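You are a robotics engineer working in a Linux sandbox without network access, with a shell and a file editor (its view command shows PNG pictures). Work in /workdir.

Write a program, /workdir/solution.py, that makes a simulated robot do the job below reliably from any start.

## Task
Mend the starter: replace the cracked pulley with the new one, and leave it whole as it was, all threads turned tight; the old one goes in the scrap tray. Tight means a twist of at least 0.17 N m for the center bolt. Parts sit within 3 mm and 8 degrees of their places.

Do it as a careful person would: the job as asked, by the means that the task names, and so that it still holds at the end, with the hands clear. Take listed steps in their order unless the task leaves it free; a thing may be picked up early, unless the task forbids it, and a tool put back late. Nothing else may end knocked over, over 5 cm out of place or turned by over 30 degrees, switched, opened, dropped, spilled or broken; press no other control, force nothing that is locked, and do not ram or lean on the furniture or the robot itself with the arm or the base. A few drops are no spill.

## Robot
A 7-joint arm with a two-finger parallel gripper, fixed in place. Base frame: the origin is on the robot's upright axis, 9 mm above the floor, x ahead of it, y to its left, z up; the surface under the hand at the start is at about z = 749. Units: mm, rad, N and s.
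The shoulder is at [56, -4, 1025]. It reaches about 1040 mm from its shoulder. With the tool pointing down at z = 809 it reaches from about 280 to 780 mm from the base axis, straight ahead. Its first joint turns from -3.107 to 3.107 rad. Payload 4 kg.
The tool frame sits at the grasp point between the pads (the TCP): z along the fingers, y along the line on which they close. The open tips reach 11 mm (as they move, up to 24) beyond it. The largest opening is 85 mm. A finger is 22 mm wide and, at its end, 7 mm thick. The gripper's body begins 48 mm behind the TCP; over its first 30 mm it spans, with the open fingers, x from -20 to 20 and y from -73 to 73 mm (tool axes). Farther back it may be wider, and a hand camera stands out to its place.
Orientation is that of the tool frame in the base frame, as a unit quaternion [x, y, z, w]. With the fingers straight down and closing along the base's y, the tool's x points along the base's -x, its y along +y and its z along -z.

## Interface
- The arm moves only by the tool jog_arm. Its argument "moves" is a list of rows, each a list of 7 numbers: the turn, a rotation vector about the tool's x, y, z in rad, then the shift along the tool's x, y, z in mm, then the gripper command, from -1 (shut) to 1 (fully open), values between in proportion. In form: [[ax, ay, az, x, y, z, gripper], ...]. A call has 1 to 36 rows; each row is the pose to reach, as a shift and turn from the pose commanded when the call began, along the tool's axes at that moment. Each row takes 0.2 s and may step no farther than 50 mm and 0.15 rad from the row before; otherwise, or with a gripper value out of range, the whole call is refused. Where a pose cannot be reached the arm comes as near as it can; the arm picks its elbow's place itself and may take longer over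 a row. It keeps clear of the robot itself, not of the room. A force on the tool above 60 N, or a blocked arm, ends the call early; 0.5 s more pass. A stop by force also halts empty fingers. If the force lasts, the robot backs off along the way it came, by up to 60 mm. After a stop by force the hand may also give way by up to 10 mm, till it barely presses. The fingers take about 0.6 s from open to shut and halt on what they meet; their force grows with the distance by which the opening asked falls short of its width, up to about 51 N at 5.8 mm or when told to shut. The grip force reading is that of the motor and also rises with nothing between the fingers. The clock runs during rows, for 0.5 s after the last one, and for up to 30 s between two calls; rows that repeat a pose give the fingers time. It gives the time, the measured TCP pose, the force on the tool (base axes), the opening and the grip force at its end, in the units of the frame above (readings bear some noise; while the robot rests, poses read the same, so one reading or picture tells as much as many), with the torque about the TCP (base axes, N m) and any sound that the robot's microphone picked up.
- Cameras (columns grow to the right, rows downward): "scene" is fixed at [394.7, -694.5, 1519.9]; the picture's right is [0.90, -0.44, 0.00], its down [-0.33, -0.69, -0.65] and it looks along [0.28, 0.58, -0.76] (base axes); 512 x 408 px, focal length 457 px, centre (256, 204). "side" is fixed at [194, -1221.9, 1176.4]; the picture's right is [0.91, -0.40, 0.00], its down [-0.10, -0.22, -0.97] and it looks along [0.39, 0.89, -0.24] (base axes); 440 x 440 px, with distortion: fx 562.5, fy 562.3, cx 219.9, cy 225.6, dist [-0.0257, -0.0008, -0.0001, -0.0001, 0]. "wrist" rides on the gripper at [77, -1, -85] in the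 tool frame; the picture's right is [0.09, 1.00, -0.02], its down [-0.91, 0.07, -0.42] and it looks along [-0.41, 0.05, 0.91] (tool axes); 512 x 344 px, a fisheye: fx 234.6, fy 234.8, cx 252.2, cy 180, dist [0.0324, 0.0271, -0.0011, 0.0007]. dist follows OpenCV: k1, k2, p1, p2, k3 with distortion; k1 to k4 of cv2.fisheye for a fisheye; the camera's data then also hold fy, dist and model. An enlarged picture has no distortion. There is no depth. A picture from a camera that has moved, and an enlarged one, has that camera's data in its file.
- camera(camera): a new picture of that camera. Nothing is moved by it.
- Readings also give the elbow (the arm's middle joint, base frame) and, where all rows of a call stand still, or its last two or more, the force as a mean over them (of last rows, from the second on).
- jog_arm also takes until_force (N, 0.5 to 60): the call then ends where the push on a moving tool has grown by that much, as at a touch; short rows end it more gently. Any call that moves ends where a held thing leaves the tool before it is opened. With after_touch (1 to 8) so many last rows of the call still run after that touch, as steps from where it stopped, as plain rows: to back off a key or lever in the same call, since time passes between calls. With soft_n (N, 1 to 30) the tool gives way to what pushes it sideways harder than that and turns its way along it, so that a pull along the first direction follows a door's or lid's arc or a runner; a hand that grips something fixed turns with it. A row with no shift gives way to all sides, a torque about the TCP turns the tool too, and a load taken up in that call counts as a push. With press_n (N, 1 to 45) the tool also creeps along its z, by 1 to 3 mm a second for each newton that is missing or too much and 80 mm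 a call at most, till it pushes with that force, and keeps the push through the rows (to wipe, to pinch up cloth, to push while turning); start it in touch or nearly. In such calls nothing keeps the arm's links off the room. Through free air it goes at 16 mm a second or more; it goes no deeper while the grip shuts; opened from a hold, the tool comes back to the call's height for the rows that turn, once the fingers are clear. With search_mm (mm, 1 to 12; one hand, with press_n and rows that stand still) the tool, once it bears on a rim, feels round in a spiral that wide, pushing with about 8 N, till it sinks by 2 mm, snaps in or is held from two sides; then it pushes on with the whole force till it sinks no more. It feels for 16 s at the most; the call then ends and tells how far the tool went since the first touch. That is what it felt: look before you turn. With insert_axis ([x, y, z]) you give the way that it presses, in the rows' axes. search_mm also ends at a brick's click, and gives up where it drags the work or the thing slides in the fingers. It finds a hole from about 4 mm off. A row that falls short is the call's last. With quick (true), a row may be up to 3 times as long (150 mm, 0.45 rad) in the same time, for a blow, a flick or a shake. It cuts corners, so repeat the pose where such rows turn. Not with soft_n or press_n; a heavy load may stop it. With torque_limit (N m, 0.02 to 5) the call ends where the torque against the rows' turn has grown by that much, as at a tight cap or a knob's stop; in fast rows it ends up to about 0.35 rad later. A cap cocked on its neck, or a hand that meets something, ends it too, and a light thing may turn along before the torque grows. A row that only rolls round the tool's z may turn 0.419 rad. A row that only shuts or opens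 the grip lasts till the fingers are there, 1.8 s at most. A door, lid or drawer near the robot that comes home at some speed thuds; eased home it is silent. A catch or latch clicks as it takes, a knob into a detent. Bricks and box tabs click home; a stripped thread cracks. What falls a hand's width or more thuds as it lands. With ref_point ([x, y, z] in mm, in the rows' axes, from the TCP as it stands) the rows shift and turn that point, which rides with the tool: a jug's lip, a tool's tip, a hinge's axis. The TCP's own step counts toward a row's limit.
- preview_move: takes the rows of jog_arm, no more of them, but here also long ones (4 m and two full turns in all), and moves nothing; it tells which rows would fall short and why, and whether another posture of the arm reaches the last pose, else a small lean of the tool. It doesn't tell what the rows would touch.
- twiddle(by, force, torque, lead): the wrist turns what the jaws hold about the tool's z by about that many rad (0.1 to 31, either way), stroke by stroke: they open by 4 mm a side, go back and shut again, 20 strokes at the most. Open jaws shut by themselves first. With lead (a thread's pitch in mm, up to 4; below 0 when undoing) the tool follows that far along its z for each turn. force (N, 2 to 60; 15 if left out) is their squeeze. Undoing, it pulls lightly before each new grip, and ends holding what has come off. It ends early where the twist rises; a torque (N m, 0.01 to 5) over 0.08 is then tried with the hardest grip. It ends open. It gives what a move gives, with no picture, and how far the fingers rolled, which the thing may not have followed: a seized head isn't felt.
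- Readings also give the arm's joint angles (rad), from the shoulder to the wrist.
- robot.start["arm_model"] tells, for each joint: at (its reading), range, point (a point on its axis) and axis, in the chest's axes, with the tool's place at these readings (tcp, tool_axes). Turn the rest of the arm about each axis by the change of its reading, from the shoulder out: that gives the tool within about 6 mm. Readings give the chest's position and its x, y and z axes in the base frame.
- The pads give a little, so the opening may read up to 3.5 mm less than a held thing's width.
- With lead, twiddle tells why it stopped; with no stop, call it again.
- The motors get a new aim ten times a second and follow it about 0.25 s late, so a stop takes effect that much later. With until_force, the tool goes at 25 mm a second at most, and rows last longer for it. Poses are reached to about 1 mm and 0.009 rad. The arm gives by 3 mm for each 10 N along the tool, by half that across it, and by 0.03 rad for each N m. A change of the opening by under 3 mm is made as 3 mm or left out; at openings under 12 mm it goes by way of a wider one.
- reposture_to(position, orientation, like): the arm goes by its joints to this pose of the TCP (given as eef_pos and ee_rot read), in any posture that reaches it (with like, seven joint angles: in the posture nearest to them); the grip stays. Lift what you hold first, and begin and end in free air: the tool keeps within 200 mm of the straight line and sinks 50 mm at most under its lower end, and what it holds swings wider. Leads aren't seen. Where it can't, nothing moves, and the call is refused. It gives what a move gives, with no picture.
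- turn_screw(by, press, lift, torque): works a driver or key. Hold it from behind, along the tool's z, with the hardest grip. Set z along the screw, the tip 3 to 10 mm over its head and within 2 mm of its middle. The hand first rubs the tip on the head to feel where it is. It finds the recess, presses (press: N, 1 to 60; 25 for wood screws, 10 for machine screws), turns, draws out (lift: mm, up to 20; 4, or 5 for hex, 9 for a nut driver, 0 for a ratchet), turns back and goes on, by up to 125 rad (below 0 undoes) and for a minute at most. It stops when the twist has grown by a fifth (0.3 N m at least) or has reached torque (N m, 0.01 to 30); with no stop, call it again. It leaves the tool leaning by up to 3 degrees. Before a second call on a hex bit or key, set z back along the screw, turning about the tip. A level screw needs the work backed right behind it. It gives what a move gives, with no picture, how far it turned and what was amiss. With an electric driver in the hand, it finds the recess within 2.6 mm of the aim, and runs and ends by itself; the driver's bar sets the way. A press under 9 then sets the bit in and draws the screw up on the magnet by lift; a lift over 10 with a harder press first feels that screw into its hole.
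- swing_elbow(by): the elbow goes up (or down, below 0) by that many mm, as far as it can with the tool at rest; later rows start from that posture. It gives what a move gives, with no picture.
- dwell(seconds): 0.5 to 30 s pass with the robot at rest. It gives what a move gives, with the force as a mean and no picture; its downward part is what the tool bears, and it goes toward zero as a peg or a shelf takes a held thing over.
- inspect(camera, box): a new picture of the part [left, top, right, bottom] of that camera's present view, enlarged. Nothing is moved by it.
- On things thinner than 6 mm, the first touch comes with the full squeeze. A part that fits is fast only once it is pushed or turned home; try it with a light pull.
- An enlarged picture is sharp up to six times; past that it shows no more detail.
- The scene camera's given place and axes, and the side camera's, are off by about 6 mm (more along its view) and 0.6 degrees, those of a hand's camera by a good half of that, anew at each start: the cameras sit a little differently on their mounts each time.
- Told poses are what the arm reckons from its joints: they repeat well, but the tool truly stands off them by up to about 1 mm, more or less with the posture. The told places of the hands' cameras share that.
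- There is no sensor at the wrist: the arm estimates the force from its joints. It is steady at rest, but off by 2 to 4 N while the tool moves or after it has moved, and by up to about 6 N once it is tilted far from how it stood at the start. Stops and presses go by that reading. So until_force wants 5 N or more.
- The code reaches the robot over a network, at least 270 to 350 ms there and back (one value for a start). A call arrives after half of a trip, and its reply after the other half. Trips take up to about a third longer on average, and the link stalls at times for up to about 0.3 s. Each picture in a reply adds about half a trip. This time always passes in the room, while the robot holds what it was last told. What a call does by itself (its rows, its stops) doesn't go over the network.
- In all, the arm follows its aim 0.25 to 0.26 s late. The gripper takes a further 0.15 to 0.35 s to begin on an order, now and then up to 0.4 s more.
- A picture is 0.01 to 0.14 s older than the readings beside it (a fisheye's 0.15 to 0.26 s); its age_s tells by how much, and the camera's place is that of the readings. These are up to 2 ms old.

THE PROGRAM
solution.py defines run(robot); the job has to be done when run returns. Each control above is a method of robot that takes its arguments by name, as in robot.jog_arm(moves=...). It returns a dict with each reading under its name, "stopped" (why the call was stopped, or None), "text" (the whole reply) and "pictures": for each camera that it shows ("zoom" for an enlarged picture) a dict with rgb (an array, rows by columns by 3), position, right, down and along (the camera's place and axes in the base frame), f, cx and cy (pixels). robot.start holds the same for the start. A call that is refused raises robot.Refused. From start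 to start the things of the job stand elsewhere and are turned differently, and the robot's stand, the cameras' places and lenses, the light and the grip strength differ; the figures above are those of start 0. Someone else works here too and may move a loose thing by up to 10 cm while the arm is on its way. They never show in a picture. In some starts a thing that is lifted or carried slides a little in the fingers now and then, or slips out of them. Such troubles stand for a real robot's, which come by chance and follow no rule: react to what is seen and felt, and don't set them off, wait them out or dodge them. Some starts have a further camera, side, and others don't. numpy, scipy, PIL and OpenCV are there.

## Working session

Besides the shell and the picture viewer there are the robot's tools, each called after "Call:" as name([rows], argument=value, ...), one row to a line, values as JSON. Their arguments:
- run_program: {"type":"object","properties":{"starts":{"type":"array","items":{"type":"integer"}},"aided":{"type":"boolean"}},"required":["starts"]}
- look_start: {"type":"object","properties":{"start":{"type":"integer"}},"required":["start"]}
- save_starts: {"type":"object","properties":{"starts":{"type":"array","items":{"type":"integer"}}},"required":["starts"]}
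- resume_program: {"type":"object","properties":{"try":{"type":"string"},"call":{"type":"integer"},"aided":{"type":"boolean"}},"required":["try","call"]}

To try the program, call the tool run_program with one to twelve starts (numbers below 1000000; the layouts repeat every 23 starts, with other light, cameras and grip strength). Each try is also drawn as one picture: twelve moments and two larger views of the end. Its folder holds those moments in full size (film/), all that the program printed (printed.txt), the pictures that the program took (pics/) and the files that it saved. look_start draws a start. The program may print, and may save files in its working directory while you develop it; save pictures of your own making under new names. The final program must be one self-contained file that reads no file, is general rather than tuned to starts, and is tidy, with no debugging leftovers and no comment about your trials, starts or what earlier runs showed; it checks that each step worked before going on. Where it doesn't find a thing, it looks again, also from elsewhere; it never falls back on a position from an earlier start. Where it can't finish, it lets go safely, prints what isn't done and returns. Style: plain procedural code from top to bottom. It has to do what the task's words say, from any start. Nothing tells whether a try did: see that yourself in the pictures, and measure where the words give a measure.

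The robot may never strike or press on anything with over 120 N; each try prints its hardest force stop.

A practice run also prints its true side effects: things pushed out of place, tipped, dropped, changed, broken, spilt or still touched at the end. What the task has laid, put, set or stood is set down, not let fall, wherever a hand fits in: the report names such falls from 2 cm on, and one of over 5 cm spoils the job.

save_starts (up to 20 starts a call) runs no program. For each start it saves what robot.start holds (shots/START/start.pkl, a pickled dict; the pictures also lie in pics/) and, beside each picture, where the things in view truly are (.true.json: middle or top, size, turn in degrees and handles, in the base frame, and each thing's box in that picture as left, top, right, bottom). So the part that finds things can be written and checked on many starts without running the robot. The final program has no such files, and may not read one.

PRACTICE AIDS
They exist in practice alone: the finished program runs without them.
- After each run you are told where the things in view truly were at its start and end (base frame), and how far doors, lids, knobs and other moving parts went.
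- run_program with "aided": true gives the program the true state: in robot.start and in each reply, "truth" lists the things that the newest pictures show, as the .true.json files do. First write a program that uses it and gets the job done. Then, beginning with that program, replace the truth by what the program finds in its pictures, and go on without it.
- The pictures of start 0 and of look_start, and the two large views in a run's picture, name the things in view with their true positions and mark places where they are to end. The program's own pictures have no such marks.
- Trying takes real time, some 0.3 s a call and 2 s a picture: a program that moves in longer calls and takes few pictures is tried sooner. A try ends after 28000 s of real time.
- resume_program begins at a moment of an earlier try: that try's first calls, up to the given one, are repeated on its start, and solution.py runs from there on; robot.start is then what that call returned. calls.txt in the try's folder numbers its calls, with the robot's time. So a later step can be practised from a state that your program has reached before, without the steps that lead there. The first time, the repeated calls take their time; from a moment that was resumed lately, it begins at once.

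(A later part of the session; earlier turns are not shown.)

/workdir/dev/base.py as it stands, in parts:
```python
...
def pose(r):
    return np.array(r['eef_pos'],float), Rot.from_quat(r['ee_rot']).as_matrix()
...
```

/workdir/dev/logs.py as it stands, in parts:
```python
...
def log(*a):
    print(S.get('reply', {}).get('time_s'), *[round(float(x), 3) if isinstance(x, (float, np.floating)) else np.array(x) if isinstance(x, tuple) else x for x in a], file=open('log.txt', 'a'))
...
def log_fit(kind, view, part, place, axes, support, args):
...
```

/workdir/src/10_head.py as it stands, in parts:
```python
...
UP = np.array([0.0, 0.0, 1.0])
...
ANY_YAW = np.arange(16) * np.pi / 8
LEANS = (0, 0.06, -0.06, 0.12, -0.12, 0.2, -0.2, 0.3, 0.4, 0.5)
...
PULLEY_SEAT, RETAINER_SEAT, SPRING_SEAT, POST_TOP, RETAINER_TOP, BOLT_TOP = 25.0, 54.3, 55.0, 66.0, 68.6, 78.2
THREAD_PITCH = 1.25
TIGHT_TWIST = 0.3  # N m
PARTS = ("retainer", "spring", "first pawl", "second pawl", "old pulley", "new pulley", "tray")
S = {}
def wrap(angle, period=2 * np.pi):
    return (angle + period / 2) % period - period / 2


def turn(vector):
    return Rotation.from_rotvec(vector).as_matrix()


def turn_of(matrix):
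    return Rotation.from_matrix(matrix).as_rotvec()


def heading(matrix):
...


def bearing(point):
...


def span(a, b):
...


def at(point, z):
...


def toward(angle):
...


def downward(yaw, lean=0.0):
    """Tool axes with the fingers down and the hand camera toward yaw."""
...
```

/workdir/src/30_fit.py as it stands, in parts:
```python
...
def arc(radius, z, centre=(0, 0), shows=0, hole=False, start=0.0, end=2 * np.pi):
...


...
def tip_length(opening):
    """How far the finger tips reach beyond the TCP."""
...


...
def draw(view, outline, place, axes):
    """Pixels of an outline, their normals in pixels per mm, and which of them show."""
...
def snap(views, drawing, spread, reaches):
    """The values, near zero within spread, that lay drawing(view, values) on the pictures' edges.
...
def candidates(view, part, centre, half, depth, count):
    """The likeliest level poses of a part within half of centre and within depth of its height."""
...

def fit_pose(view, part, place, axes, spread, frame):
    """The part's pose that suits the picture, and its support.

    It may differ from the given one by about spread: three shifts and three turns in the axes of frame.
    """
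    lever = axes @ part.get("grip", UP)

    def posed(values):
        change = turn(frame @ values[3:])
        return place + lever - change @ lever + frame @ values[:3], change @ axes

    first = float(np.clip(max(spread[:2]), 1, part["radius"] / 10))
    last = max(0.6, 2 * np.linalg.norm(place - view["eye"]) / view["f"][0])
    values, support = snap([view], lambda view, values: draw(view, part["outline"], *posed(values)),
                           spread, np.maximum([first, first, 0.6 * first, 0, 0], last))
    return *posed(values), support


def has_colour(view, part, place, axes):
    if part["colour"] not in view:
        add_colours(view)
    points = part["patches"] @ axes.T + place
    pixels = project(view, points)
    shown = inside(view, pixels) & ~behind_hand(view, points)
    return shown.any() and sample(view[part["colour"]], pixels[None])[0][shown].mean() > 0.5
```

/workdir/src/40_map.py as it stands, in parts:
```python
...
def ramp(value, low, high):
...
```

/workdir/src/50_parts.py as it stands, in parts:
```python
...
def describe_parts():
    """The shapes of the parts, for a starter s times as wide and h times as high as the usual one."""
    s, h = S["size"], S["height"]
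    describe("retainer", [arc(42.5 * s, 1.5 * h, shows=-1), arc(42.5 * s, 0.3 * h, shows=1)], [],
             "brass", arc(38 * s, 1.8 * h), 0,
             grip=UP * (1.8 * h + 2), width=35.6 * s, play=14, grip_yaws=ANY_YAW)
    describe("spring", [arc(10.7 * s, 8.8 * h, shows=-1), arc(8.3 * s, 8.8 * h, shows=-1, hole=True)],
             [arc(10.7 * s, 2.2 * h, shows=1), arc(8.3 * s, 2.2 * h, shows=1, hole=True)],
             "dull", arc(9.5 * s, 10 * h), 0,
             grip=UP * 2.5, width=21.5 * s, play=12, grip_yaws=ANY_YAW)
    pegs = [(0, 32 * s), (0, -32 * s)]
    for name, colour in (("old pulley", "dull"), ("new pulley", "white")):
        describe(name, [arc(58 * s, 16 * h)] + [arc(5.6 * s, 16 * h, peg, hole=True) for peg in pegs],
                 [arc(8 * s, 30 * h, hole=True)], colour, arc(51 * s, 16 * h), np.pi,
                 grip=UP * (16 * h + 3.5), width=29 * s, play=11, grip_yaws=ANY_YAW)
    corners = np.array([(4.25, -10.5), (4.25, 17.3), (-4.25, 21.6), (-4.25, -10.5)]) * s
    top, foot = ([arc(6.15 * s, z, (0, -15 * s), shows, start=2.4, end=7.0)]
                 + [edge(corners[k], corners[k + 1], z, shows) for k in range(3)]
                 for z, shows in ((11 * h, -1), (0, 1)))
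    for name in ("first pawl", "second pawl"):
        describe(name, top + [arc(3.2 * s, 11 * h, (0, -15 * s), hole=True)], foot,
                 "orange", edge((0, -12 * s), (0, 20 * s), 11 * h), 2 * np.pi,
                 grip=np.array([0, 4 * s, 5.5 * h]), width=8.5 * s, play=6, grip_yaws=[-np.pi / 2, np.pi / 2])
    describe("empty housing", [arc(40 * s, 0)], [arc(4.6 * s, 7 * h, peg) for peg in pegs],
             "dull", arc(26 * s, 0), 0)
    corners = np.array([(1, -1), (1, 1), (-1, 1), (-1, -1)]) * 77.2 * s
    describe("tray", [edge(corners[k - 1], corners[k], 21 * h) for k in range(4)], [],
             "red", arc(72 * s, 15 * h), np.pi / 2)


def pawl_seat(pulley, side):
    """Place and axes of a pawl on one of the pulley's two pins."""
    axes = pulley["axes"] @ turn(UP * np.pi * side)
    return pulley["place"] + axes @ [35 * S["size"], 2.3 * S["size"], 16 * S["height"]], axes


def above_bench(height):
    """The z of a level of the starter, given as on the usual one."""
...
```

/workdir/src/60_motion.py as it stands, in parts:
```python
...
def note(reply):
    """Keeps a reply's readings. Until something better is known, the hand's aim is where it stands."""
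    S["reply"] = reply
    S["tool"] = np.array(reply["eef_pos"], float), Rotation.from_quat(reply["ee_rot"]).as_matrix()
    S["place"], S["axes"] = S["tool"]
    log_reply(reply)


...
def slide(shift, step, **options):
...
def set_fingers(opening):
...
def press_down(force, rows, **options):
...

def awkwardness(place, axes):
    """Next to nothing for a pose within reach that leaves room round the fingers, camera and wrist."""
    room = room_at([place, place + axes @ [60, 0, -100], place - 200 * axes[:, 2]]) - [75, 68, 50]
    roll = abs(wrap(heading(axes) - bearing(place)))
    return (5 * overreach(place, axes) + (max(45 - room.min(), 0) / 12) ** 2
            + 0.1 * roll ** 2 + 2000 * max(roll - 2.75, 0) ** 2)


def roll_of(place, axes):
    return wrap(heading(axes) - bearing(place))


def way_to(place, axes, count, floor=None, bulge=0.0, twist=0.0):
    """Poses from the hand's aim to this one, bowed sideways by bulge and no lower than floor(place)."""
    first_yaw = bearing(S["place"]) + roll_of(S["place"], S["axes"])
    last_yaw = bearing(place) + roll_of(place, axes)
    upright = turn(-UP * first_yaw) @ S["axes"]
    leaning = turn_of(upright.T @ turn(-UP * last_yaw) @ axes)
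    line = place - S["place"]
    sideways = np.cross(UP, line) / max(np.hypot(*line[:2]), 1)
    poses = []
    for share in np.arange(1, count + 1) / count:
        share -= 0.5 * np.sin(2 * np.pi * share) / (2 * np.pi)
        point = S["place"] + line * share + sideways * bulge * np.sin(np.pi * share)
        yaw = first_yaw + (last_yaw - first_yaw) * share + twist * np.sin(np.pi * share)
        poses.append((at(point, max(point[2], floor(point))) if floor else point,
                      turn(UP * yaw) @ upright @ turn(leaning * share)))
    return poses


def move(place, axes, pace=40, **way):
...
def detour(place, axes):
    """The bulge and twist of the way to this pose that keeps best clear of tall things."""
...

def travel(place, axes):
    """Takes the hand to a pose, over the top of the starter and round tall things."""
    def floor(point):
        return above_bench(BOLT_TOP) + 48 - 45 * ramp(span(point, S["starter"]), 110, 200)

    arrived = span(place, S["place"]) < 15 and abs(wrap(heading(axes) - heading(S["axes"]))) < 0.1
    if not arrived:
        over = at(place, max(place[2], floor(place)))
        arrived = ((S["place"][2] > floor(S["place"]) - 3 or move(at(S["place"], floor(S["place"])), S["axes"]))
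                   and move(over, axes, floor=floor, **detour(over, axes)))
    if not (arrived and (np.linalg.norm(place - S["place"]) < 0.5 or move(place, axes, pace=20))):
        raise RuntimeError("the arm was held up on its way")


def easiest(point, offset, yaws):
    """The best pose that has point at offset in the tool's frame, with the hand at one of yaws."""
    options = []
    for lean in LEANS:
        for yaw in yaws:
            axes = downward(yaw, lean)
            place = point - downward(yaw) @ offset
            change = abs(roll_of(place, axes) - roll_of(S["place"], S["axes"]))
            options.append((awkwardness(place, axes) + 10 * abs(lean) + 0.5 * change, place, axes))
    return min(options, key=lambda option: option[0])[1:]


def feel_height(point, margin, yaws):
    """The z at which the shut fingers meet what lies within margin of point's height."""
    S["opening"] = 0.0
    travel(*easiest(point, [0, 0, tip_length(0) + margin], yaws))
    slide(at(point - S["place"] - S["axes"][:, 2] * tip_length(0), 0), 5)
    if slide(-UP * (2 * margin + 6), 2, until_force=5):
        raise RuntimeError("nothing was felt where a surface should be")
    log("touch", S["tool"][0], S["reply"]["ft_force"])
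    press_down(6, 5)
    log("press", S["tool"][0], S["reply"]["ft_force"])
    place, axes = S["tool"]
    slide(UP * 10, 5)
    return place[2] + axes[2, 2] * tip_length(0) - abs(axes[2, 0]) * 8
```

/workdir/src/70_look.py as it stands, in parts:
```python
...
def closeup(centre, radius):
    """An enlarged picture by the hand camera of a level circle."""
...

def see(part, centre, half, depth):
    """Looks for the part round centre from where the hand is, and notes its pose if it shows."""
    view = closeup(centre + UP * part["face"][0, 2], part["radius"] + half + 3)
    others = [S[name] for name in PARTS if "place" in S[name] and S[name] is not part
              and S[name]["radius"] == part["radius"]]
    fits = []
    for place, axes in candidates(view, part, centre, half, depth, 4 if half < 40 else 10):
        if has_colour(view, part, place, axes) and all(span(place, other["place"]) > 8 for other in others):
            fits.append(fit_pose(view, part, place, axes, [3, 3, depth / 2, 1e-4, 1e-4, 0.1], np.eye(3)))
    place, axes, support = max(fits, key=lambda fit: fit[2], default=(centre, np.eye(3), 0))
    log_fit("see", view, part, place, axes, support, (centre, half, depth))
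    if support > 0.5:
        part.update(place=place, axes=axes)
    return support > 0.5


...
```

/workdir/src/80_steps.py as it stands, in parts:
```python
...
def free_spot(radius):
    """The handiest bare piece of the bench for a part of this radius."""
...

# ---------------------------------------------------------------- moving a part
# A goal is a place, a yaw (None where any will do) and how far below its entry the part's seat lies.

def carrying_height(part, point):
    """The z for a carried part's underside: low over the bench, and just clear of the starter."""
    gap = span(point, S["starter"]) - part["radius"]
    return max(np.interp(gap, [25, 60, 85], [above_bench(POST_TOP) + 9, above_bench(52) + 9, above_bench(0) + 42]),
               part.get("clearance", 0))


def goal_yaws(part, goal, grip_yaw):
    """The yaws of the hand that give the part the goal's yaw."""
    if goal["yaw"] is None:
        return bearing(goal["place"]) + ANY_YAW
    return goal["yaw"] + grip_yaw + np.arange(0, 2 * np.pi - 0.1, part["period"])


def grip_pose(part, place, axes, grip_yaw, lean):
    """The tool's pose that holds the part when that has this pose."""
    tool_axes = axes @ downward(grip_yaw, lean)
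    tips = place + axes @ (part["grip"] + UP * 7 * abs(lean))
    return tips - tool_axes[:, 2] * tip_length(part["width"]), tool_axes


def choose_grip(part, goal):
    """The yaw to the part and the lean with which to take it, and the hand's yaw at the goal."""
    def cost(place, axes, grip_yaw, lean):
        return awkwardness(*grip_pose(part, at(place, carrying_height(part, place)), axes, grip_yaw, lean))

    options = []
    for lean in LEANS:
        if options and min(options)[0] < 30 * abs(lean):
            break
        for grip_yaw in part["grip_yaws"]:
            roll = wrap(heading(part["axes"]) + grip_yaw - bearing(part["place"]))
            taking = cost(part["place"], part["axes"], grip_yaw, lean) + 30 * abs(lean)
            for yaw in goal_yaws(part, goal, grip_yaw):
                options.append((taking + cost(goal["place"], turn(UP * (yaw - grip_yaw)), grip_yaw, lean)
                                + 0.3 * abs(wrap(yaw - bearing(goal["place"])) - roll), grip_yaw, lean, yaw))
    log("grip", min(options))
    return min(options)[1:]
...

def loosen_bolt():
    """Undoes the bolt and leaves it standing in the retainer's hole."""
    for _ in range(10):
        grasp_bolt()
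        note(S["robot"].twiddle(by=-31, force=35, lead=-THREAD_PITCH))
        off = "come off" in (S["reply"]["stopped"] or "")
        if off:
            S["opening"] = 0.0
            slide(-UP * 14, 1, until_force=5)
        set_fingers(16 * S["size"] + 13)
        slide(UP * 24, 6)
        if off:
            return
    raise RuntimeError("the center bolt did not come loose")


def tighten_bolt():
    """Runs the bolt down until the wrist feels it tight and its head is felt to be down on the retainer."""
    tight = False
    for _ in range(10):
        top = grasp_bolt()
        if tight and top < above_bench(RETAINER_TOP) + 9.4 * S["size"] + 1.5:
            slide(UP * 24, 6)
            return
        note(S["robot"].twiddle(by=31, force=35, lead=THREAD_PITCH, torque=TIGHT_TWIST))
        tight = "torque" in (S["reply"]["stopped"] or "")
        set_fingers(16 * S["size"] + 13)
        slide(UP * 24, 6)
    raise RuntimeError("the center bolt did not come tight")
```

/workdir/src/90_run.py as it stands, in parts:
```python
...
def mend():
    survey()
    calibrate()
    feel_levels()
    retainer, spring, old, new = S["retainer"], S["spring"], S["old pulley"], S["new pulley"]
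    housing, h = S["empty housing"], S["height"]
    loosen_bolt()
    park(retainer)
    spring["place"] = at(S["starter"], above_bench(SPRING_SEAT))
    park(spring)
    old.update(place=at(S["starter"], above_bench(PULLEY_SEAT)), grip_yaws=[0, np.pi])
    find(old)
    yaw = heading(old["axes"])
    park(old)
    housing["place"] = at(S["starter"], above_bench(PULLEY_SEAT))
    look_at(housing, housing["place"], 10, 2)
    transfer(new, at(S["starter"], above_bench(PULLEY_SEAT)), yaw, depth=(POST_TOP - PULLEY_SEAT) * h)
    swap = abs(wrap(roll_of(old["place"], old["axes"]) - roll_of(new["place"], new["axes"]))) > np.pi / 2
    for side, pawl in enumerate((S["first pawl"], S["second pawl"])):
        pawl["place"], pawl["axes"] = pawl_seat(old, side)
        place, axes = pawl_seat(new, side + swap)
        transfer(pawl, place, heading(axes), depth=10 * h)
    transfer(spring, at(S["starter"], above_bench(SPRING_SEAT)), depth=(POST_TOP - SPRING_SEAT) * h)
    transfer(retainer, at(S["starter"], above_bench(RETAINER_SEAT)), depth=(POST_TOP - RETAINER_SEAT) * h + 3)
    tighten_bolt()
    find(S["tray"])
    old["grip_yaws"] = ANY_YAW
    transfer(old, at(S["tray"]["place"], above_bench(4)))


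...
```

```bash
cd /workdir && python3 - <<'EOF'
def sub(p,*pairs):
    t=open(p).read()
    for a,b in pairs:
        assert a in t,(p,a)
        t=t.replace(a,b)
    open(p,'w').write(t)
def between(p,a,b,new):
    t=open(p).read(); i=t.index(a); j=t.index(b,i) if b else len(t)
    open(p,'w').write(t[:i]+new+t[j:])
open('dev/ed.py','w').write('''def sub(p,*pairs):
    t=open(p).read()
    for a,b in pairs:
        assert a in t,(p,a)
        t=t.replace(a,b)
    open(p,'w').write(t)
def between(p,a,b,new):
    t=open(p).read(); i=t.index(a); j=t.index(b,i) if b else len(t)
    open(p,'w').write(t[:i]+new+t[j:])
''')
between('src/30_fit.py','def fit_pose','def has_colour','''def fit_pose(views, part, place, axes, spread, frame=np.eye(3)):
    """The part's pose that suits the pictures, and its support.

    It may differ from the given one by about spread: three shifts and three turns in the axes of frame.
    """
    lever = axes @ part.get("grip", UP)

    def posed(values):
        change = turn(frame @ values[3:])
        return place + lever - change @ lever + frame @ values[:3], change @ axes

    first = max(min(spread[0], part["radius"] / 10), 1.2)
    last = max(part.get("blur", 0.7), 2 * np.linalg.norm(place - views[0]["eye"]) / views[0]["f"][0])
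    values, support = snap(views, lambda view, values: draw(view, part["outline"], *posed(values)),
                           spread, np.maximum([first, first, 0.6 * first, 0.3 * first, 0], last))
    return *posed(values), support


''')
sub('src/50_parts.py',
 ('arc(10.7 * s, 8.8 * h','arc(10.35 * s, 8.8 * h'),('arc(10.7 * s, 2.2 * h','arc(10.35 * s, 2.2 * h'),
 ('"dull", arc(9.5 * s, 10 * h), 0,','"dull", arc(9.4 * s, 10 * h), 0, blur=1.0,'),
 ('[arc(58 * s, 16 * h)] + [arc(5.6 * s, 16 * h, peg','[arc(58 * s, face)] + [arc(5.6 * s, face, peg'),
 ('arc(8 * s, 30 * h, hole=True)], colour, arc(51 * s, 16 * h)','arc(8.1 * s, 29.6 * h, hole=True)], colour, arc(51 * s, face)'),
 ('grip=UP * (16 * h + 3.5)','grip=UP * (face + 3.5)'),
 ('    pegs = [(0, 32 * s), (0, -32 * s)]','    pegs, face = [(0, 32 * s), (0, -32 * s)], PULLEY_FACE * h'),
 ('11 * h','10.5 * h'),('5.5 * h','5.2 * h'),
 ('2.3 * S["size"], 16 * S["height"]','2.35 * S["size"], PULLEY_FACE * S["height"]'),
 ('''[arc(40 * s, 0)], [arc(4.6 * s, 7 * h, peg) for peg in pegs],
             "dull"''','''[arc(42 * s, 0)], [], "dull"'''))
sub('src/10_head.py',('THREAD_PITCH','PULLEY_FACE = 15.6  # above its own underside\nTHREAD_PITCH'))
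sub('src/60_motion.py',
 ('''    S["place"], S["axes"] = S["tool"]
''','''    S["place"], S["axes"] = S["tool"]
    S["roll offset"] = wrap(reply["joint angles"][6] - heading(S["axes"]) + bearing(S["place"]))
'''),
 ('''def roll_of(place, axes):
    return wrap(heading(axes) - bearing(place))


''',''),
 ('def awkwardness','''def roll_of(place, axes):
    """About the angle of the arm's last joint in this pose."""
    return wrap(heading(axes) - bearing(place) + S["roll offset"])


def awkwardness'''),
 ('roll = abs(wrap(heading(axes) - bearing(place)))','roll = abs(roll_of(place, axes))'),
 ('''    first_yaw = bearing(S["place"]) + roll_of(S["place"], S["axes"])
    last_yaw = bearing(place) + roll_of(place, axes)
''','''    first_yaw = bearing(S["place"]) + roll_of(S["place"], S["axes"]) - S["roll offset"]
    last_yaw = bearing(place) + roll_of(place, axes) - S["roll offset"]
'''))
between('src/60_motion.py','def travel','def easiest','''def travel(place, axes):
    """Takes the hand to a pose, over the top of the starter and round tall things. Tells whether it got there."""
    def floor(point):
        return above_bench(BOLT_TOP) + 48 + S["load"] / 2 - 45 * ramp(span(point, S["starter"]), 110, 200)

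    if span(place, S["place"]) > 15 or abs(wrap(heading(axes) - heading(S["axes"]))) > 0.1:
        if S["place"][2] < floor(S["place"]) - 3:
            move(at(S["place"], floor(S["place"])), S["axes"])
        over = at(place, max(place[2], floor(place)))
        if not move(over, axes, floor=floor, **detour(over, axes)) and span(over, S["place"]) > 15:
            return False
    return (np.linalg.norm(place - S["place"]) < 0.5 and np.allclose(axes, S["axes"], atol=0.005)
            or move(place, axes, pace=20))


''')
between('src/60_motion.py','def feel_height',None,'''def feel_height(point, margin, yaws):
    """The z at which the shut fingers meet what lies within margin of point's height."""
    S["opening"] = 0.0
    axes = easiest(point, [0, 0, tip_length(0) + margin], yaws)[1]
    if not travel(point + UP * margin - axes[:, 2] * tip_length(0), axes):
        raise RuntimeError("the arm was held up on its way")
    if slide(-UP * (2 * margin + 6), 2, until_force=5):
        raise RuntimeError("nothing was felt where a surface should be")
    for _ in range(4):
        before = S["tool"][0][2]
        press_down(7, 5)
        if before - S["tool"][0][2] < 0.8:
            break
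    place, axes = S["tool"]
    slide(UP * 10, 5)
    return place[2] + axes[2, 2] * tip_length(0) - abs(axes[2, 0]) * 8
''')
between('src/70_look.py','def see(part',None,'''def see(part, centre, half, depth=0):
    """Looks for the part round centre from where the hand is, and notes its pose if it shows.

    It may lie up to depth higher or lower. Without a depth it is taken to lie level at the centre's height.
    """
    view = closeup(centre + UP * part["face"][0, 2], part["radius"] + half + 3)
    twins = [S[name] for name in PARTS if "place" in S[name] and S[name] is not part
             and S[name]["radius"] == part["radius"]]
    tilt = 0.1 if part.get("astray") else 1e-4
    spread = [5, 5, depth / 2 + (1 if part["radius"] > 30 else 0.01), tilt, tilt, 0.1]
    fits = [fit_pose([view], part, place, axes, spread)
            for place, axes in candidates(view, part, centre, half, depth, 3 if half < 40 else 10)
            if has_colour(view, part, place, axes) and all(span(place, twin["place"]) > 8 for twin in twins)]
    place, axes, support = max(fits, key=lambda fit: fit[2], default=(centre, np.eye(3), 0))
    log_fit("see", view, part, place, axes, support, (centre, half, depth))
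    if support > 0.55:
        part.update(place=place, axes=axes, view=view)
    return support > 0.55


def look_at(part, centre, half, depth=0, turned=0.0):
    """Takes the hand camera over centre and looks for the part there."""
    height = max(part["face"][0, 2] + 60, 1.3 * (part["radius"] + half) - 20)
    if span(centre, S["starter"]) < 180:
        height = max(height, above_bench(BOLT_TOP) + 35 + S["load"] / 2 - centre[2])
    if not S["load"]:
        S["opening"] = 85.0 if part["radius"] + half > 40 else max(S["opening"], 40.0)
    yaws = heading(S["axes"]) + (turned * np.array([0.6, 1, -0.6, -1]) if turned else ANY_YAW)
    travel(*easiest(centre, [55, 0, height], yaws))
    return see(part, centre, half, depth)


def measure_astray(part):
    """Takes the full pose of a part that may lie on anything from two views. Tells whether they agree."""
    if not look_at(part, part["place"], 20, 18):
        return False
    slide(45 * toward(heading(S["axes"])), 15)
    views = [part["view"], closeup(part["place"] + UP * part["face"][0, 2], part["radius"] + 15)]
    ray = (views[0]["eye"] - part["place"]) / (views[0]["eye"] - part["place"])[2]
    place, axes, support = max((fit_pose(views, part, part["place"] + ray * rise, part["axes"], [3, 3, 5, 0.1, 0.1, 0.1])
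                                for rise in (0, -4, 4, -8, 8)), key=lambda fit: fit[2])
    log_fit("stereo", views[1], part, place, axes, support, None)
    if support > 0.55:
        part.update(place=place, axes=turn(UP * heading(axes)) if axes[2, 2] > np.cos(1.5 / part["radius"]) else axes)
    return support > 0.55


def find(part):
    """Measures the part where it was last known to be, and searches wider if it has gone from there."""
    last = part["place"]
    if not part.get("astray") and (look_at(part, last, 10) or look_at(part, last, 10, turned=1.2)):
        return
    part["astray"] = True
    log("SEARCH", part["name"])
    around = [last + 130 * toward(bearing(last) + angle) for angle in (np.pi, 1.7, -1.7)]
    for centre, half in [(last, 50)] + [(place, 115) for place in [last, last, *around, S["starter"]]]:
        if look_at(part, at(centre, above_bench(28)), half, 32, turned=1.0) and measure_astray(part):
            return
    raise RuntimeError(f"the {part['name']} is nowhere to be seen")


def see_in_hand(part):
    """Measures how the part sits in the fingers. Tells whether it could be made out."""
    tool, frame = S["tool"]
    place, axes = tool + frame @ part["held"][0], frame @ part["held"][1]
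    views = [dict(closeup(place + UP * part["face"][0, 2], part["radius"] + 10), load=0)]
    spin = 0.02 if part["period"] == np.pi else 0.002
    best = still = fit_pose(views, part, place, axes, [0.8, 0.5, part["radius"] / 100, 0.003, 0.005, spin], frame)
    log_fit("held", views[0], part, *still, (place, axes))
    log("shift", (still[0] - place) @ frame, turn_of(still[1] @ axes.T) @ frame * 57.3)
    for shift in (0, -3, 3, -6, 6):
        slid = fit_pose(views, part, place + frame[:, 0] * shift, axes, [3, 0.5, 2.5, 0.005, 0.06, 3 * spin], frame)
        if slid[2] > max(best[2], still[2] + 0.25):
            best = slid
            log_fit("slid", views[0], part, *slid, None)
    if best[2] > 0.45 and np.linalg.norm(best[0] - place) > 1.2 * part.get("blur", 0):
        part["held"] = (best[0] - tool) @ frame, frame.T @ best[1]
    return best[2] > 0.45
''')
between('src/80_steps.py','# ---------------------------------------------------------------- moving a part',None,'''# ---------------------------------------------------------------- moving a part
# A goal has a place, a yaw (None where any will do) and the depth to which the part slides on there.

def carrying_height(part, point):
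    """The z for a carried part's underside: low over the bench, and just clear of the starter."""
    closed = part is not S["retainer"] and span(S["retainer"]["place"], S["starter"]) < 10
    levels = [BOLT_TOP if closed else POST_TOP, RETAINER_SEAT, 33]
    return above_bench(np.interp(span(point, S["starter"]) - part["radius"], [25, 60, 85], levels)) + 9


def goal_yaws(part, goal, grip_yaw):
    """The yaws of the hand that give the part the goal's yaw."""
    if goal["yaw"] is None:
        return bearing(goal["place"]) + ANY_YAW
    return goal["yaw"] + grip_yaw + np.arange(0, 2 * np.pi - 0.1, part["period"])


def grip_pose(part, place, axes, grip_yaw, lean):
    """The tool's pose that holds the part when that has this pose."""
    tool_axes = axes @ downward(grip_yaw, lean)
    tips = place + axes @ (part["grip"] + UP * 7 * abs(lean))
    return tips - tool_axes[:, 2] * tip_length(part["width"]), tool_axes


def choose_grip(part, goal, failed_yaws):
    """The hand's yaw to the part and its lean with which to take it, and the part's yaw at the goal."""
    def cost(place, axes, grip_yaw, lean):
        return awkwardness(*grip_pose(part, at(place, carrying_height(part, place)), axes, grip_yaw, lean))

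    options = []
    for lean in LEANS:
        if options and min(options)[0] < 30 * abs(lean):
            break
        for grip_yaw in part["grip_yaws"]:
            first = heading(part["axes"]) + grip_yaw
            taking = (cost(part["place"], part["axes"], grip_yaw, lean) + 30 * abs(lean)
                      + sum(np.cos(first - failed) ** 4 for failed in failed_yaws))
            for last in goal_yaws(part, goal, grip_yaw):
                roll = wrap(last - bearing(goal["place"])) - wrap(first - bearing(part["place"]))
                leaving = cost(goal["place"], turn(UP * (last - grip_yaw)), grip_yaw, lean)
                options.append((taking + leaving + 0.3 * abs(roll), grip_yaw, lean, last - grip_yaw))
    log("grip", min(options))
    return min(options)[1:]


def holding(part):
    return abs(S["reply"]["opening"] - part["width"]) < 2.5


def note_place(part):
    tool, frame = S["tool"]
    part.update(place=tool + frame @ part["held"][0], axes=frame @ part["held"][1])


def let_go(part):
    set_fingers(max(part["width"], S["reply"]["opening"]) + part["play"])
    S["load"] = 0
    slide(UP * 24, 6)


def take(part, grip_yaw, lean):
    """Grips the part where it was just seen. Tells whether the fingers hold something of its width."""
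    place, axes = grip_pose(part, part["place"], part["axes"], grip_yaw, lean)
    S["opening"] = part["width"] + part["play"]
    if not (travel(place + part["axes"][:, 2] * 32, axes) and slide(place - S["place"], 4, until_force=8)):
        log("BLOCKED", S["tool"][0] - place)
        slide(UP * 24, 6)
        return False
    offset = (part["place"] - S["tool"][0]) @ axes
    part["held"] = offset * [1, 0, 1], axes.T @ part["axes"]
    set_fingers(0)
    log("took", part["name"], S["reply"]["opening"], part["width"], S["tool"][0] - place)
    if not holding(part):
        let_go(part)
        return False
    S["load"], part["astray"] = part["radius"], True
    return True


def tool_pose_for(part, place, yaw):
    """The tool's pose that has the held part level at this place and yaw."""
    axes = turn(UP * yaw) @ part["held"][1].T
    return place - axes @ part["held"][0], axes


def carry(part, place, yaw):
    """Lifts the held part straight off its seat and takes it over place. Tells whether it came along."""
    note_place(part)
    below = S["place"][2] - part["place"][2]
    rise = carrying_height(part, part["place"]) - part["place"][2] + part["radius"] * np.hypot(*part["axes"][:2, 2])
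    came = slide(UP * max(rise, 2), 4, until_force=20) and holding(part)
    if came:
        over, axes = tool_pose_for(part, at(place, carrying_height(part, place)), yaw)
        came = move(over, axes, 22, floor=lambda point: carrying_height(part, point) + below, **detour(over, axes))
    note_place(part)
    return came and holding(part)


def lower(part, goal, yaw):
    """Lowers the held part onto its goal, feeling for the way in. Tells whether it went all the way down."""
    place, axes = tool_pose_for(part, goal["place"], yaw)
    move(at(place, min(S["place"][2], place[2] + (goal["depth"] or 30) + 7)), axes, pace=10)
    slide(at(place, place[2] - 8) - S["place"], 1.5, until_force=6)
    log("lowered", S["tool"][0] - place, S["reply"]["ft_force"])
    for search in (0, 2, 3.5) if goal["depth"] else (0,):
        if S["tool"][0][2] < place[2] + 1.2 or not holding(part):
            break
        press_down(10, 10, search_mm=search) if search else press_down(7, 8)
        log("pressed", search, S["tool"][0] - place, S["reply"]["ft_force"])
    note_place(part)
    down = holding(part) and S["tool"][0][2] < place[2] + (2 if goal["depth"] else 4)
    if down:
        part.update(place=at(part["place"], goal["place"][2]), astray=False)
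    return down


def deliver(part, goal, yaw):
    """Brings the held part to its goal. Tells whether it rests there."""
    for _ in range(4):
        if not carry(part, goal["place"], yaw):
            return False
        tray = goal.get("tray")
        if tray and not (see(tray, tray["place"], 10) and span(tray["place"], goal["place"]) < 5):
            find(tray)
            goal["place"] = at(tray["place"], goal["place"][2])
            continue
        see_in_hand(part)
        if lower(part, goal, yaw):
            return True
        if not (tray or goal["depth"]):
            S["spots taken"].append((goal["place"], part["radius"]))
            goal["place"] = free_spot(part["radius"])
    return False


def lay_aside(part):
    """Sets a part that is still held down on the bench, or failing that on whatever is under it."""
    goal = {"place": free_spot(part["radius"]), "yaw": None, "depth": 0}
    if not deliver(part, goal, heading(part["axes"])) and holding(part):
        slide(-UP * 100, 2, until_force=6)
        note_place(part)


def is_at(part, goal):
    log("at?", part["name"], part["place"] - goal["place"], None if goal["yaw"] is None else wrap(heading(part["axes"]) - goal["yaw"], part["period"]))
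    turned = 0 if goal["yaw"] is None else wrap(heading(part["axes"]) - goal["yaw"], part["period"])
    return (span(part["place"], goal["place"]) < (2.6 if goal["depth"] else 15) and abs(turned) < 0.1
            and abs(part["place"][2] - goal["place"][2]) < 3 and part["axes"][2, 2] > np.cos(0.1))


def transfer(part, place, yaw=None, depth=0.0, **more):
    """Takes the part to a place and sees that it lies there."""
    goal, failed_yaws = {"place": place, "yaw": yaw, "depth": depth, **more}, []
    for _ in range(8):
        find(part)
        if is_at(part, goal):
            return
        grip_yaw, lean, last_yaw = choose_grip(part, goal, failed_yaws)
        if not take(part, grip_yaw, lean):
            failed_yaws.append(heading(S["axes"]))
            part["astray"] = True
            continue
        if not deliver(part, goal, last_yaw) and holding(part):
            log("ASIDE")
            lay_aside(part)
        let_go(part)
    raise RuntimeError(f"the {part['name']} could not be put in its place")


# ---------------------------------------------------------------- the center bolt

def feel_bolt():
    """The z of the bolt's top."""
    top = feel_height(at(S["starter"], above_bench(BOLT_TOP) + 4), 12, bearing(S["starter"]) + ANY_YAW)
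    log("bolt top", top - S["starter"][2])
    if top < above_bench(RETAINER_TOP) + 4:
        raise RuntimeError("the center bolt is not in its hole")
    return top


def turn_bolt(top, by, **limit):
    """Turns the bolt by its head and leaves it. Gives the reason why the turning ended early, if it did."""
    set_fingers(16 * S["size"] + 13)
    tips = at(S["starter"], top - 6 * S["size"])
    slide(tips - S["axes"][:, 2] * tip_length(16) - S["place"], 4, until_force=8)
    note(S["robot"].twiddle(by=by, force=35, lead=float(np.sign(by)) * THREAD_PITCH, **limit))
    reason = S["reply"]["stopped"] or ""
    if "still held" in reason:
        S["opening"] = 0.0
        slide(-UP * 14, 1, until_force=5)
    set_fingers(16 * S["size"] + 13)
    slide(UP * 24, 6)
    return reason


def loosen_bolt():
    """Undoes the bolt and leaves it standing in the retainer's hole. Gives the z that its top had before."""
    top = first_top = feel_bolt()
    for _ in range(10):
        if "come off" in turn_bolt(top, -31):
            return first_top
        top = feel_bolt()
    raise RuntimeError("the center bolt did not come loose")


def tighten_bolt(first_top):
    """Runs the bolt down until the wrist feels it tight and its top is felt to be as low as it was."""
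    top = feel_bolt()
    for _ in range(12):
        tight = "torque asked" in turn_bolt(top, 31, torque=TIGHT_TWIST)
        top = feel_bolt()
        if tight and top < first_top + 1:
            return
        if tight:
            turn_bolt(top, -4)
            top = feel_bolt()
    raise RuntimeError("the center bolt did not come tight")
''')
sub('src/90_run.py',('    loosen_bolt()','    bolt_top = loosen_bolt()'),('tighten_bolt()','tighten_bolt(bolt_top)'),
 ('look_at(housing, housing["place"], 10, 2)','''find(housing)
    log("axis", housing["place"] - S["starter"])
    S["starter"][:2] = (S["starter"] + housing["place"])[:2] / 2'''),
 ('above_bench(4)))','above_bench(4)), tray=S["tray"])'))
EOF
dev/build.sh
```

```text
1111 solution.py
```

Call:
run_program(starts=[45,11,34,35,10,20,2,3,5,7,17,22], aided=true)

```text
start 45: the program ran to its end; ended at 925 s after 281 calls; force stops 0; side effects: none; picture: runs/015_start45/film.png
truly, at the start (base frame, mm): new pulley middle [587.0, 110.0, 756.0], turned -10.0 degrees; starter pawl middle [657.0, -206.0, 784.0], turned -88.0 degrees; starter pawl middle [650.0, -143.0, 784.0], turned 92.0 degrees; pawl retainer middle [654.0, -175.0, 798.0], turned -88.0 degrees; center bolt middle [654.0, -175.0, 801.0], turned -88.0 degrees; cracked pulley middle [654.0, -175.0, 778.0], turned -88.0 degrees; scrap tray top [615.0, -427.0, 747.0], turned -68.0 degrees
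truly, at the end (base frame, mm): new pulley middle [653.0, -174.0, 778.0], turned -88.0 degrees; starter pawl middle [657.0, -206.0, 784.0], turned -88.0 degrees; starter pawl middle [650.0, -143.0, 784.0], turned 92.0 degrees; pawl retainer middle [654.0, -175.0, 798.0], turned -86.0 degrees; center bolt middle [654.0, -175.0, 801.0], turned -77.0 degrees; cracked pulley middle [615.0, -427.0, 760.0], turned -105.0 degrees; scrap tray top [615.0, -427.0, 747.0], turned -68.0 degrees; scrap tray middle [615.0, -427.0, 753.0], turned -68.0 degrees; leaflet middle [878.0, -169.0, 868.0], turned -100.0 degrees
done

start 11: the program ran to its end; ended at 1000 s after 306 calls; force stops 0; side effects: none; picture: runs/015_start11/film.png
truly, at the start (base frame, mm): new pulley middle [656.0, 207.0, 807.0], turned 89.0 degrees; starter pawl middle [672.0, -125.0, 839.0], turned -79.0 degrees; starter pawl middle [652.0, -51.0, 839.0], turned 101.0 degrees; pawl retainer middle [662.0, -88.0, 855.0], turned -79.0 degrees; center bolt middle [662.0, -88.0, 859.0], turned -79.0 degrees; cracked pulley middle [662.0, -88.0, 833.0], turned -79.0 degrees; scrap tray top [704.0, -341.0, 796.0], turned -54.0 degrees; paint can middle [429.0, 24.0, 872.0], turned 41.0 degrees
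truly, at the end (base frame, mm): new pulley middle [662.0, -88.0, 833.0], turned 100.0 degrees; starter pawl middle [671.0, -124.0, 839.0], turned -80.0 degrees; starter pawl middle [652.0, -51.0, 839.0], turned 100.0 degrees; pawl retainer middle [662.0, -89.0, 855.0], turned -88.0 degrees; center bolt middle [662.0, -88.0, 859.0], turned 69.0 degrees; cracked pulley middle [704.0, -341.0, 811.0], turned -74.0 degrees; scrap tray top [704.0, -341.0, 796.0], turned -54.0 degrees; scrap tray middle [704.0, -341.0, 803.0], turned -54.0 degrees; mineral spirits bottle middle [462.0, -330.0, 918.0], turned 102.0 degrees; paint can middle [429.0, 24.0, 872.0], turned 41.0 degrees
done

start 34: the program ran to its end; ended at 1067 s after 318 calls; force stops 0; side effects: none; picture: runs/015_start34/film.png
truly, at the start (base frame, mm): new pulley middle [656.0, 207.0, 807.0], turned 89.0 degrees; starter pawl middle [672.0, -125.0, 839.0], turned -79.0 degrees; starter pawl middle [652.0, -51.0, 839.0], turned 101.0 degrees; pawl retainer middle [662.0, -88.0, 855.0], turned -79.0 degrees; center bolt middle [662.0, -88.0, 859.0], turned -79.0 degrees; cracked pulley middle [662.0, -88.0, 833.0], turned -79.0 degrees; scrap tray top [704.0, -341.0, 796.0], turned -54.0 degrees; brake fluid bottle middle [434.0, 21.0, 907.0], turned -77.0 degrees; kitchen roll middle [423.0, -304.0, 909.0], turned -150.0 degrees
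truly, at the end (base frame, mm): new pulley middle [662.0, -88.0, 833.0], turned 101.0 degrees; starter pawl middle [673.0, -125.0, 839.0], turned -79.0 degrees; starter pawl middle [652.0, -51.0, 839.0], turned 101.0 degrees; pawl retainer middle [662.0, -88.0, 855.0], turned -85.0 degrees; center bolt middle [662.0, -88.0, 859.0], turned -62.0 degrees; cracked pulley middle [703.0, -341.0, 811.0], turned -51.0 degrees; scrap tray top [704.0, -341.0, 796.0], turned -54.0 degrees; scrap tray middle [704.0, -341.0, 803.0], turned -54.0 degrees; kitchen roll middle [423.0, -304.0, 909.0], turned -150.0 degrees; brake fluid bottle middle [434.0, 21.0, 907.0], turned -77.0 degrees
done

start 35: the program ran to its end; ended at 1014 s after 305 calls; force stops 0; side effects: none; picture: runs/015_start35/film.png
truly, at the start (base frame, mm): new pulley middle [493.0, -314.0, 747.0], turned -18.0 degrees; starter pawl middle [357.0, -556.0, 777.0], turned -129.0 degrees; starter pawl middle [396.0, -500.0, 777.0], turned 51.0 degrees; pawl retainer middle [376.0, -528.0, 791.0], turned -129.0 degrees; center bolt middle [376.0, -528.0, 795.0], turned -129.0 degrees; cracked pulley middle [376.0, -528.0, 770.0], turned -129.0 degrees; scrap tray top [230.0, -662.0, 737.0], turned -144.0 degrees; paint can middle [151.0, -377.0, 806.0], turned 125.0 degrees; spray can middle [291.0, -237.0, 825.0], turned 58.0 degrees; scrap tray middle [230.0, -662.0, 743.0], turned -144.0 degrees
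truly, at the end (base frame, mm): new pulley middle [376.0, -528.0, 770.0], turned 51.0 degrees; starter pawl middle [395.0, -501.0, 777.0], turned 52.0 degrees; starter pawl middle [357.0, -557.0, 777.0], turned -129.0 degrees; pawl retainer middle [377.0, -529.0, 791.0], turned -25.0 degrees; center bolt middle [376.0, -528.0, 795.0], turned 101.0 degrees; cracked pulley middle [230.0, -662.0, 751.0], turned 82.0 degrees; scrap tray top [230.0, -662.0, 737.0], turned -144.0 degrees; scrap tray middle [230.0, -662.0, 743.0], turned -144.0 degrees; paint can middle [151.0, -377.0, 806.0], turned 125.0 degrees; leaflet middle [504.0, -722.0, 856.0], turned -134.0 degrees; spray can middle [291.0, -237.0, 825.0], turned 58.0 degrees
done

start 10: the program ran to its end; ended at 1071 s after 323 calls; force stops 0; side effects: none; picture: runs/015_start10/film.png
truly, at the start (base frame, mm): new pulley middle [467.0, -447.0, 655.0], turned -46.0 degrees; starter pawl middle [572.0, -313.0, 685.0], turned -95.0 degrees; starter pawl middle [573.0, -243.0, 685.0], turned 85.0 degrees; pawl retainer middle [572.0, -278.0, 700.0], turned -95.0 degrees; center bolt middle [572.0, -278.0, 704.0], turned -95.0 degrees; cracked pulley middle [572.0, -278.0, 679.0], turned -95.0 degrees; scrap tray top [581.0, -2.0, 644.0], turned -89.0 degrees; spray bottle middle [307.0, -303.0, 765.0], turned 18.0 degrees
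truly, at the end (base frame, mm): new pulley middle [573.0, -278.0, 679.0], turned -95.0 degrees; starter pawl middle [572.0, -312.0, 685.0], turned -95.0 degrees; starter pawl middle [573.0, -243.0, 685.0], turned 86.0 degrees; pawl retainer middle [572.0, -278.0, 700.0], turned -95.0 degrees; center bolt middle [572.0, -278.0, 704.0], turned -46.0 degrees; cracked pulley middle [581.0, -1.0, 659.0], turned -68.0 degrees; scrap tray top [581.0, -2.0, 644.0], turned -89.0 degrees; scrap tray middle [581.0, -2.0, 651.0], turned -89.0 degrees; kitchen roll middle [799.0, -53.0, 747.0], turned 73.0 degrees; cover gasket middle [658.0, 275.0, 649.0], turned -95.0 degrees; spark plug middle [539.0, 354.0, 683.0], turned -95.0 degrees; cover bolt middle [542.0, 397.0, 660.0], turned -95.0 degrees; spray bottle middle [307.0, -303.0, 765.0], turned 18.0 degrees; valve cover middle [718.0, 413.0, 675.0], turned -119.0 degrees
done

start 20: the program ran to its end; ended at 1011 s after 301 calls; force stops 0; side effects: none; picture: runs/015_start20/film.png
truly, at the start (base frame, mm): new pulley middle [272.0, -670.0, 818.0], turned -154.0 degrees; starter pawl middle [386.0, -567.0, 848.0], turned -148.0 degrees; starter pawl middle [447.0, -521.0, 848.0], turned 32.0 degrees; pawl retainer middle [417.0, -544.0, 863.0], turned -148.0 degrees; center bolt middle [417.0, -544.0, 867.0], turned -148.0 degrees; cracked pulley middle [417.0, -544.0, 842.0], turned -148.0 degrees; scrap tray top [615.0, -353.0, 807.0], turned -168.0 degrees; scrap tray middle [615.0, -353.0, 814.0], turned -168.0 degrees
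truly, at the end (base frame, mm): new pulley middle [417.0, -544.0, 842.0], turned -148.0 degrees; starter pawl middle [387.0, -567.0, 848.0], turned -150.0 degrees; starter pawl middle [448.0, -522.0, 848.0], turned 32.0 degrees; pawl retainer middle [416.0, -545.0, 863.0], turned -147.0 degrees; center bolt middle [417.0, -544.0, 867.0], turned -134.0 degrees; cracked pulley middle [615.0, -353.0, 822.0], turned -123.0 degrees; scrap tray top [615.0, -353.0, 807.0], turned -168.0 degrees; scrap tray middle [615.0, -353.0, 814.0], turned -168.0 degrees; spark plug middle [954.0, -80.0, 855.0], turned -148.0 degrees
done

start 2: the program ran to its end; ended at 1078 s after 326 calls; force stops 0; side effects: none; picture: runs/015_start2/film.png
truly, at the start (base frame, mm): new pulley middle [624.0, -391.0, 773.0], turned 9.0 degrees; starter pawl middle [706.0, -231.0, 806.0], turned -82.0 degrees; starter pawl middle [690.0, -158.0, 806.0], turned 98.0 degrees; pawl retainer middle [698.0, -195.0, 822.0], turned -82.0 degrees; center bolt middle [698.0, -195.0, 826.0], turned -82.0 degrees; cracked pulley middle [698.0, -195.0, 799.0], turned -82.0 degrees; scrap tray top [719.0, 98.0, 762.0], turned -75.0 degrees; brake fluid bottle middle [485.0, -119.0, 867.0], turned 141.0 degrees; chain lube can middle [522.0, 37.0, 842.0], turned -143.0 degrees; scrap tray middle [719.0, 98.0, 769.0], turned -75.0 degrees
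truly, at the end (base frame, mm): new pulley middle [698.0, -194.0, 799.0], turned 99.0 degrees; starter pawl middle [706.0, -231.0, 806.0], turned -81.0 degrees; pawl retainer middle [697.0, -194.0, 822.0], turned -5.0 degrees; center bolt middle [698.0, -195.0, 826.0], turned 99.0 degrees; cracked pulley middle [720.0, 100.0, 777.0], turned -36.0 degrees; scrap tray top [719.0, 98.0, 762.0], turned -75.0 degrees; scrap tray middle [719.0, 98.0, 769.0], turned -75.0 degrees; chain lube can middle [522.0, 37.0, 842.0], turned -143.0 degrees; cover gasket middle [654.0, 388.0, 770.0], turned -82.0 degrees; brake fluid bottle middle [485.0, -119.0, 867.0], turned 141.0 degrees; spark plug middle [511.0, 439.0, 803.0], turned -82.0 degrees; cover bolt middle [505.0, 483.0, 778.0], turned -82.0 degrees
done

start 3: the program ran to its end; ended at 1006 s after 314 calls; force stops 0; side effects: none; picture: runs/015_start3/film.png
truly, at the start (base frame, mm): new pulley middle [460.0, -494.0, 809.0], turned 84.0 degrees; starter pawl middle [602.0, -391.0, 840.0], turned -99.0 degrees; starter pawl middle [608.0, -319.0, 840.0], turned 81.0 degrees; pawl retainer middle [605.0, -355.0, 855.0], turned -99.0 degrees; center bolt middle [605.0, -355.0, 859.0], turned -99.0 degrees; cracked pulley middle [605.0, -355.0, 834.0], turned -99.0 degrees; scrap tray top [679.0, 62.0, 798.0], turned -56.0 degrees; chain lube can middle [449.0, -68.0, 887.0], turned 117.0 degrees
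truly, at the end (base frame, mm): new pulley middle [605.0, -355.0, 834.0], turned 81.0 degrees; starter pawl middle [602.0, -391.0, 840.0], turned -99.0 degrees; pawl retainer middle [605.0, -355.0, 855.0], turned -108.0 degrees; center bolt middle [605.0, -355.0, 859.0], turned 43.0 degrees; cracked pulley middle [680.0, 63.0, 813.0], turned -62.0 degrees; scrap tray top [679.0, 62.0, 798.0], turned -56.0 degrees; scrap tray middle [679.0, 62.0, 805.0], turned -56.0 degrees; chain lube can middle [449.0, -68.0, 887.0], turned 117.0 degrees; cover gasket middle [747.0, 268.0, 808.0], turned -99.0 degrees; spark plug middle [622.0, 364.0, 848.0], turned -99.0 degrees; cover bolt middle [631.0, 415.0, 819.0], turned -99.0 degrees; cover bolt middle [639.0, 467.0, 819.0], turned -99.0 degrees; valve cover middle [750.0, 461.0, 833.0], turned -86.0 degrees
done

start 5: the program ran to its end; ended at 1024 s after 326 calls; force stops 0; side effects: none; picture: runs/015_start5/film.png
truly, at the start (base frame, mm): new pulley middle [614.0, 350.0, 735.0], turned 138.0 degrees; starter pawl middle [643.0, 148.0, 766.0], turned 95.0 degrees; pawl retainer middle [649.0, 112.0, 781.0], turned -85.0 degrees; center bolt middle [649.0, 112.0, 785.0], turned -85.0 degrees; cracked pulley middle [649.0, 112.0, 759.0], turned -85.0 degrees; scrap tray top [574.0, -142.0, 724.0], turned -106.0 degrees; spray can middle [378.0, 71.0, 824.0], turned 172.0 degrees; scrap tray middle [574.0, -142.0, 731.0], turned -106.0 degrees; spark plug socket middle [436.0, 173.0, 770.0], turned -166.0 degrees; leaflet middle [910.0, 83.0, 858.0], turned -92.0 degrees
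truly, at the end (base frame, mm): new pulley middle [649.0, 112.0, 759.0], turned 94.0 degrees; starter pawl middle [644.0, 148.0, 766.0], turned 94.0 degrees; pawl retainer middle [650.0, 112.0, 781.0], turned -83.0 degrees; center bolt middle [649.0, 112.0, 785.0], turned -44.0 degrees; cracked pulley middle [574.0, -142.0, 739.0], turned -127.0 degrees; scrap tray top [574.0, -142.0, 724.0], turned -106.0 degrees; scrap tray middle [574.0, -142.0, 731.0], turned -106.0 degrees; spray can middle [378.0, 71.0, 824.0], turned 172.0 degrees; spark plug socket middle [436.0, 173.0, 770.0], turned -166.0 degrees; leaflet middle [910.0, 83.0, 858.0], turned -92.0 degrees
truly, parts that move: brown parts box lid flap turns from 90 (shut) to 0 (open) degrees: 0 at the start, 0 to 0 on the way, 0 at the end
done

start 7: the program ran to its end; ended at 1157 s after 337 calls; force stops 0; side effects: none; picture: runs/015_start7/film.png
truly, at the start (base frame, mm): new pulley middle [203.0, -665.0, 743.0], turned 97.0 degrees; starter pawl middle [429.0, -573.0, 777.0], turned -139.0 degrees; starter pawl middle [478.0, -523.0, 777.0], turned 41.0 degrees; pawl retainer middle [454.0, -548.0, 793.0], turned -139.0 degrees; center bolt middle [454.0, -548.0, 798.0], turned -139.0 degrees; cracked pulley middle [454.0, -548.0, 770.0], turned -139.0 degrees; scrap tray top [646.0, -334.0, 731.0], turned -117.0 degrees
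truly, at the end (base frame, mm): new pulley middle [454.0, -548.0, 770.0], turned 41.0 degrees; starter pawl middle [429.0, -573.0, 777.0], turned -140.0 degrees; starter pawl middle [479.0, -523.0, 777.0], turned 41.0 degrees; pawl retainer middle [453.0, -548.0, 793.0], turned -138.0 degrees; center bolt middle [454.0, -548.0, 798.0], turned -59.0 degrees; cracked pulley middle [646.0, -334.0, 747.0], turned -97.0 degrees; scrap tray top [646.0, -334.0, 731.0], turned -117.0 degrees; scrap tray middle [646.0, -334.0, 738.0], turned -117.0 degrees; brake fluid bottle middle [442.0, -126.0, 844.0], turned 31.0 degrees; cover gasket middle [957.0, -170.0, 740.0], turned -139.0 degrees; spark plug middle [921.0, -9.0, 781.0], turned -139.0 degrees
done

start 17: the program ran to its end; ended at 966 s after 302 calls; force stops 0; side effects: none; picture: runs/015_start17/film.png
truly, at the start (base frame, mm): new pulley middle [735.0, 136.0, 693.0], turned 136.0 degrees; starter pawl middle [727.0, -230.0, 725.0], turned -80.0 degrees; starter pawl middle [710.0, -160.0, 725.0], turned 100.0 degrees; pawl retainer middle [718.0, -195.0, 740.0], turned -80.0 degrees; center bolt middle [718.0, -195.0, 744.0], turned -80.0 degrees; cracked pulley middle [718.0, -195.0, 718.0], turned -80.0 degrees; scrap tray top [474.0, -330.0, 682.0], turned -108.0 degrees; scrap tray middle [474.0, -330.0, 689.0], turned -108.0 degrees
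truly, at the end (base frame, mm): new pulley middle [718.0, -195.0, 718.0], turned 99.0 degrees; starter pawl middle [727.0, -230.0, 725.0], turned -81.0 degrees; starter pawl middle [710.0, -160.0, 725.0], turned 98.0 degrees; pawl retainer middle [718.0, -195.0, 740.0], turned -76.0 degrees; center bolt middle [718.0, -195.0, 744.0], turned 50.0 degrees; cracked pulley middle [475.0, -330.0, 697.0], turned -106.0 degrees; scrap tray top [474.0, -330.0, 682.0], turned -108.0 degrees; scrap tray middle [474.0, -330.0, 689.0], turned -108.0 degrees
done

start 22: the program ran to its end; ended at 946 s after 283 calls; force stops 0; side effects: none; picture: runs/015_start22/film.png
truly, at the start (base frame, mm): new pulley middle [587.0, 110.0, 756.0], turned -11.0 degrees; starter pawl middle [657.0, -206.0, 784.0], turned -88.0 degrees; starter pawl middle [650.0, -143.0, 784.0], turned 92.0 degrees; pawl retainer middle [654.0, -175.0, 798.0], turned -88.0 degrees; center bolt middle [654.0, -175.0, 801.0], turned -88.0 degrees; cracked pulley middle [654.0, -175.0, 778.0], turned -88.0 degrees; scrap tray top [615.0, -427.0, 747.0], turned -68.0 degrees
truly, at the end (base frame, mm): new pulley middle [654.0, -175.0, 778.0], turned -88.0 degrees; starter pawl middle [650.0, -143.0, 784.0], turned 92.0 degrees; pawl retainer middle [654.0, -175.0, 798.0], turned -83.0 degrees; center bolt middle [654.0, -175.0, 801.0], turned -102.0 degrees; cracked pulley middle [615.0, -427.0, 760.0], turned -105.0 degrees; scrap tray top [615.0, -427.0, 747.0], turned -68.0 degrees; scrap tray middle [615.0, -427.0, 753.0], turned -68.0 degrees; leaflet middle [878.0, -169.0, 868.0], turned -100.0 degrees
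done
```

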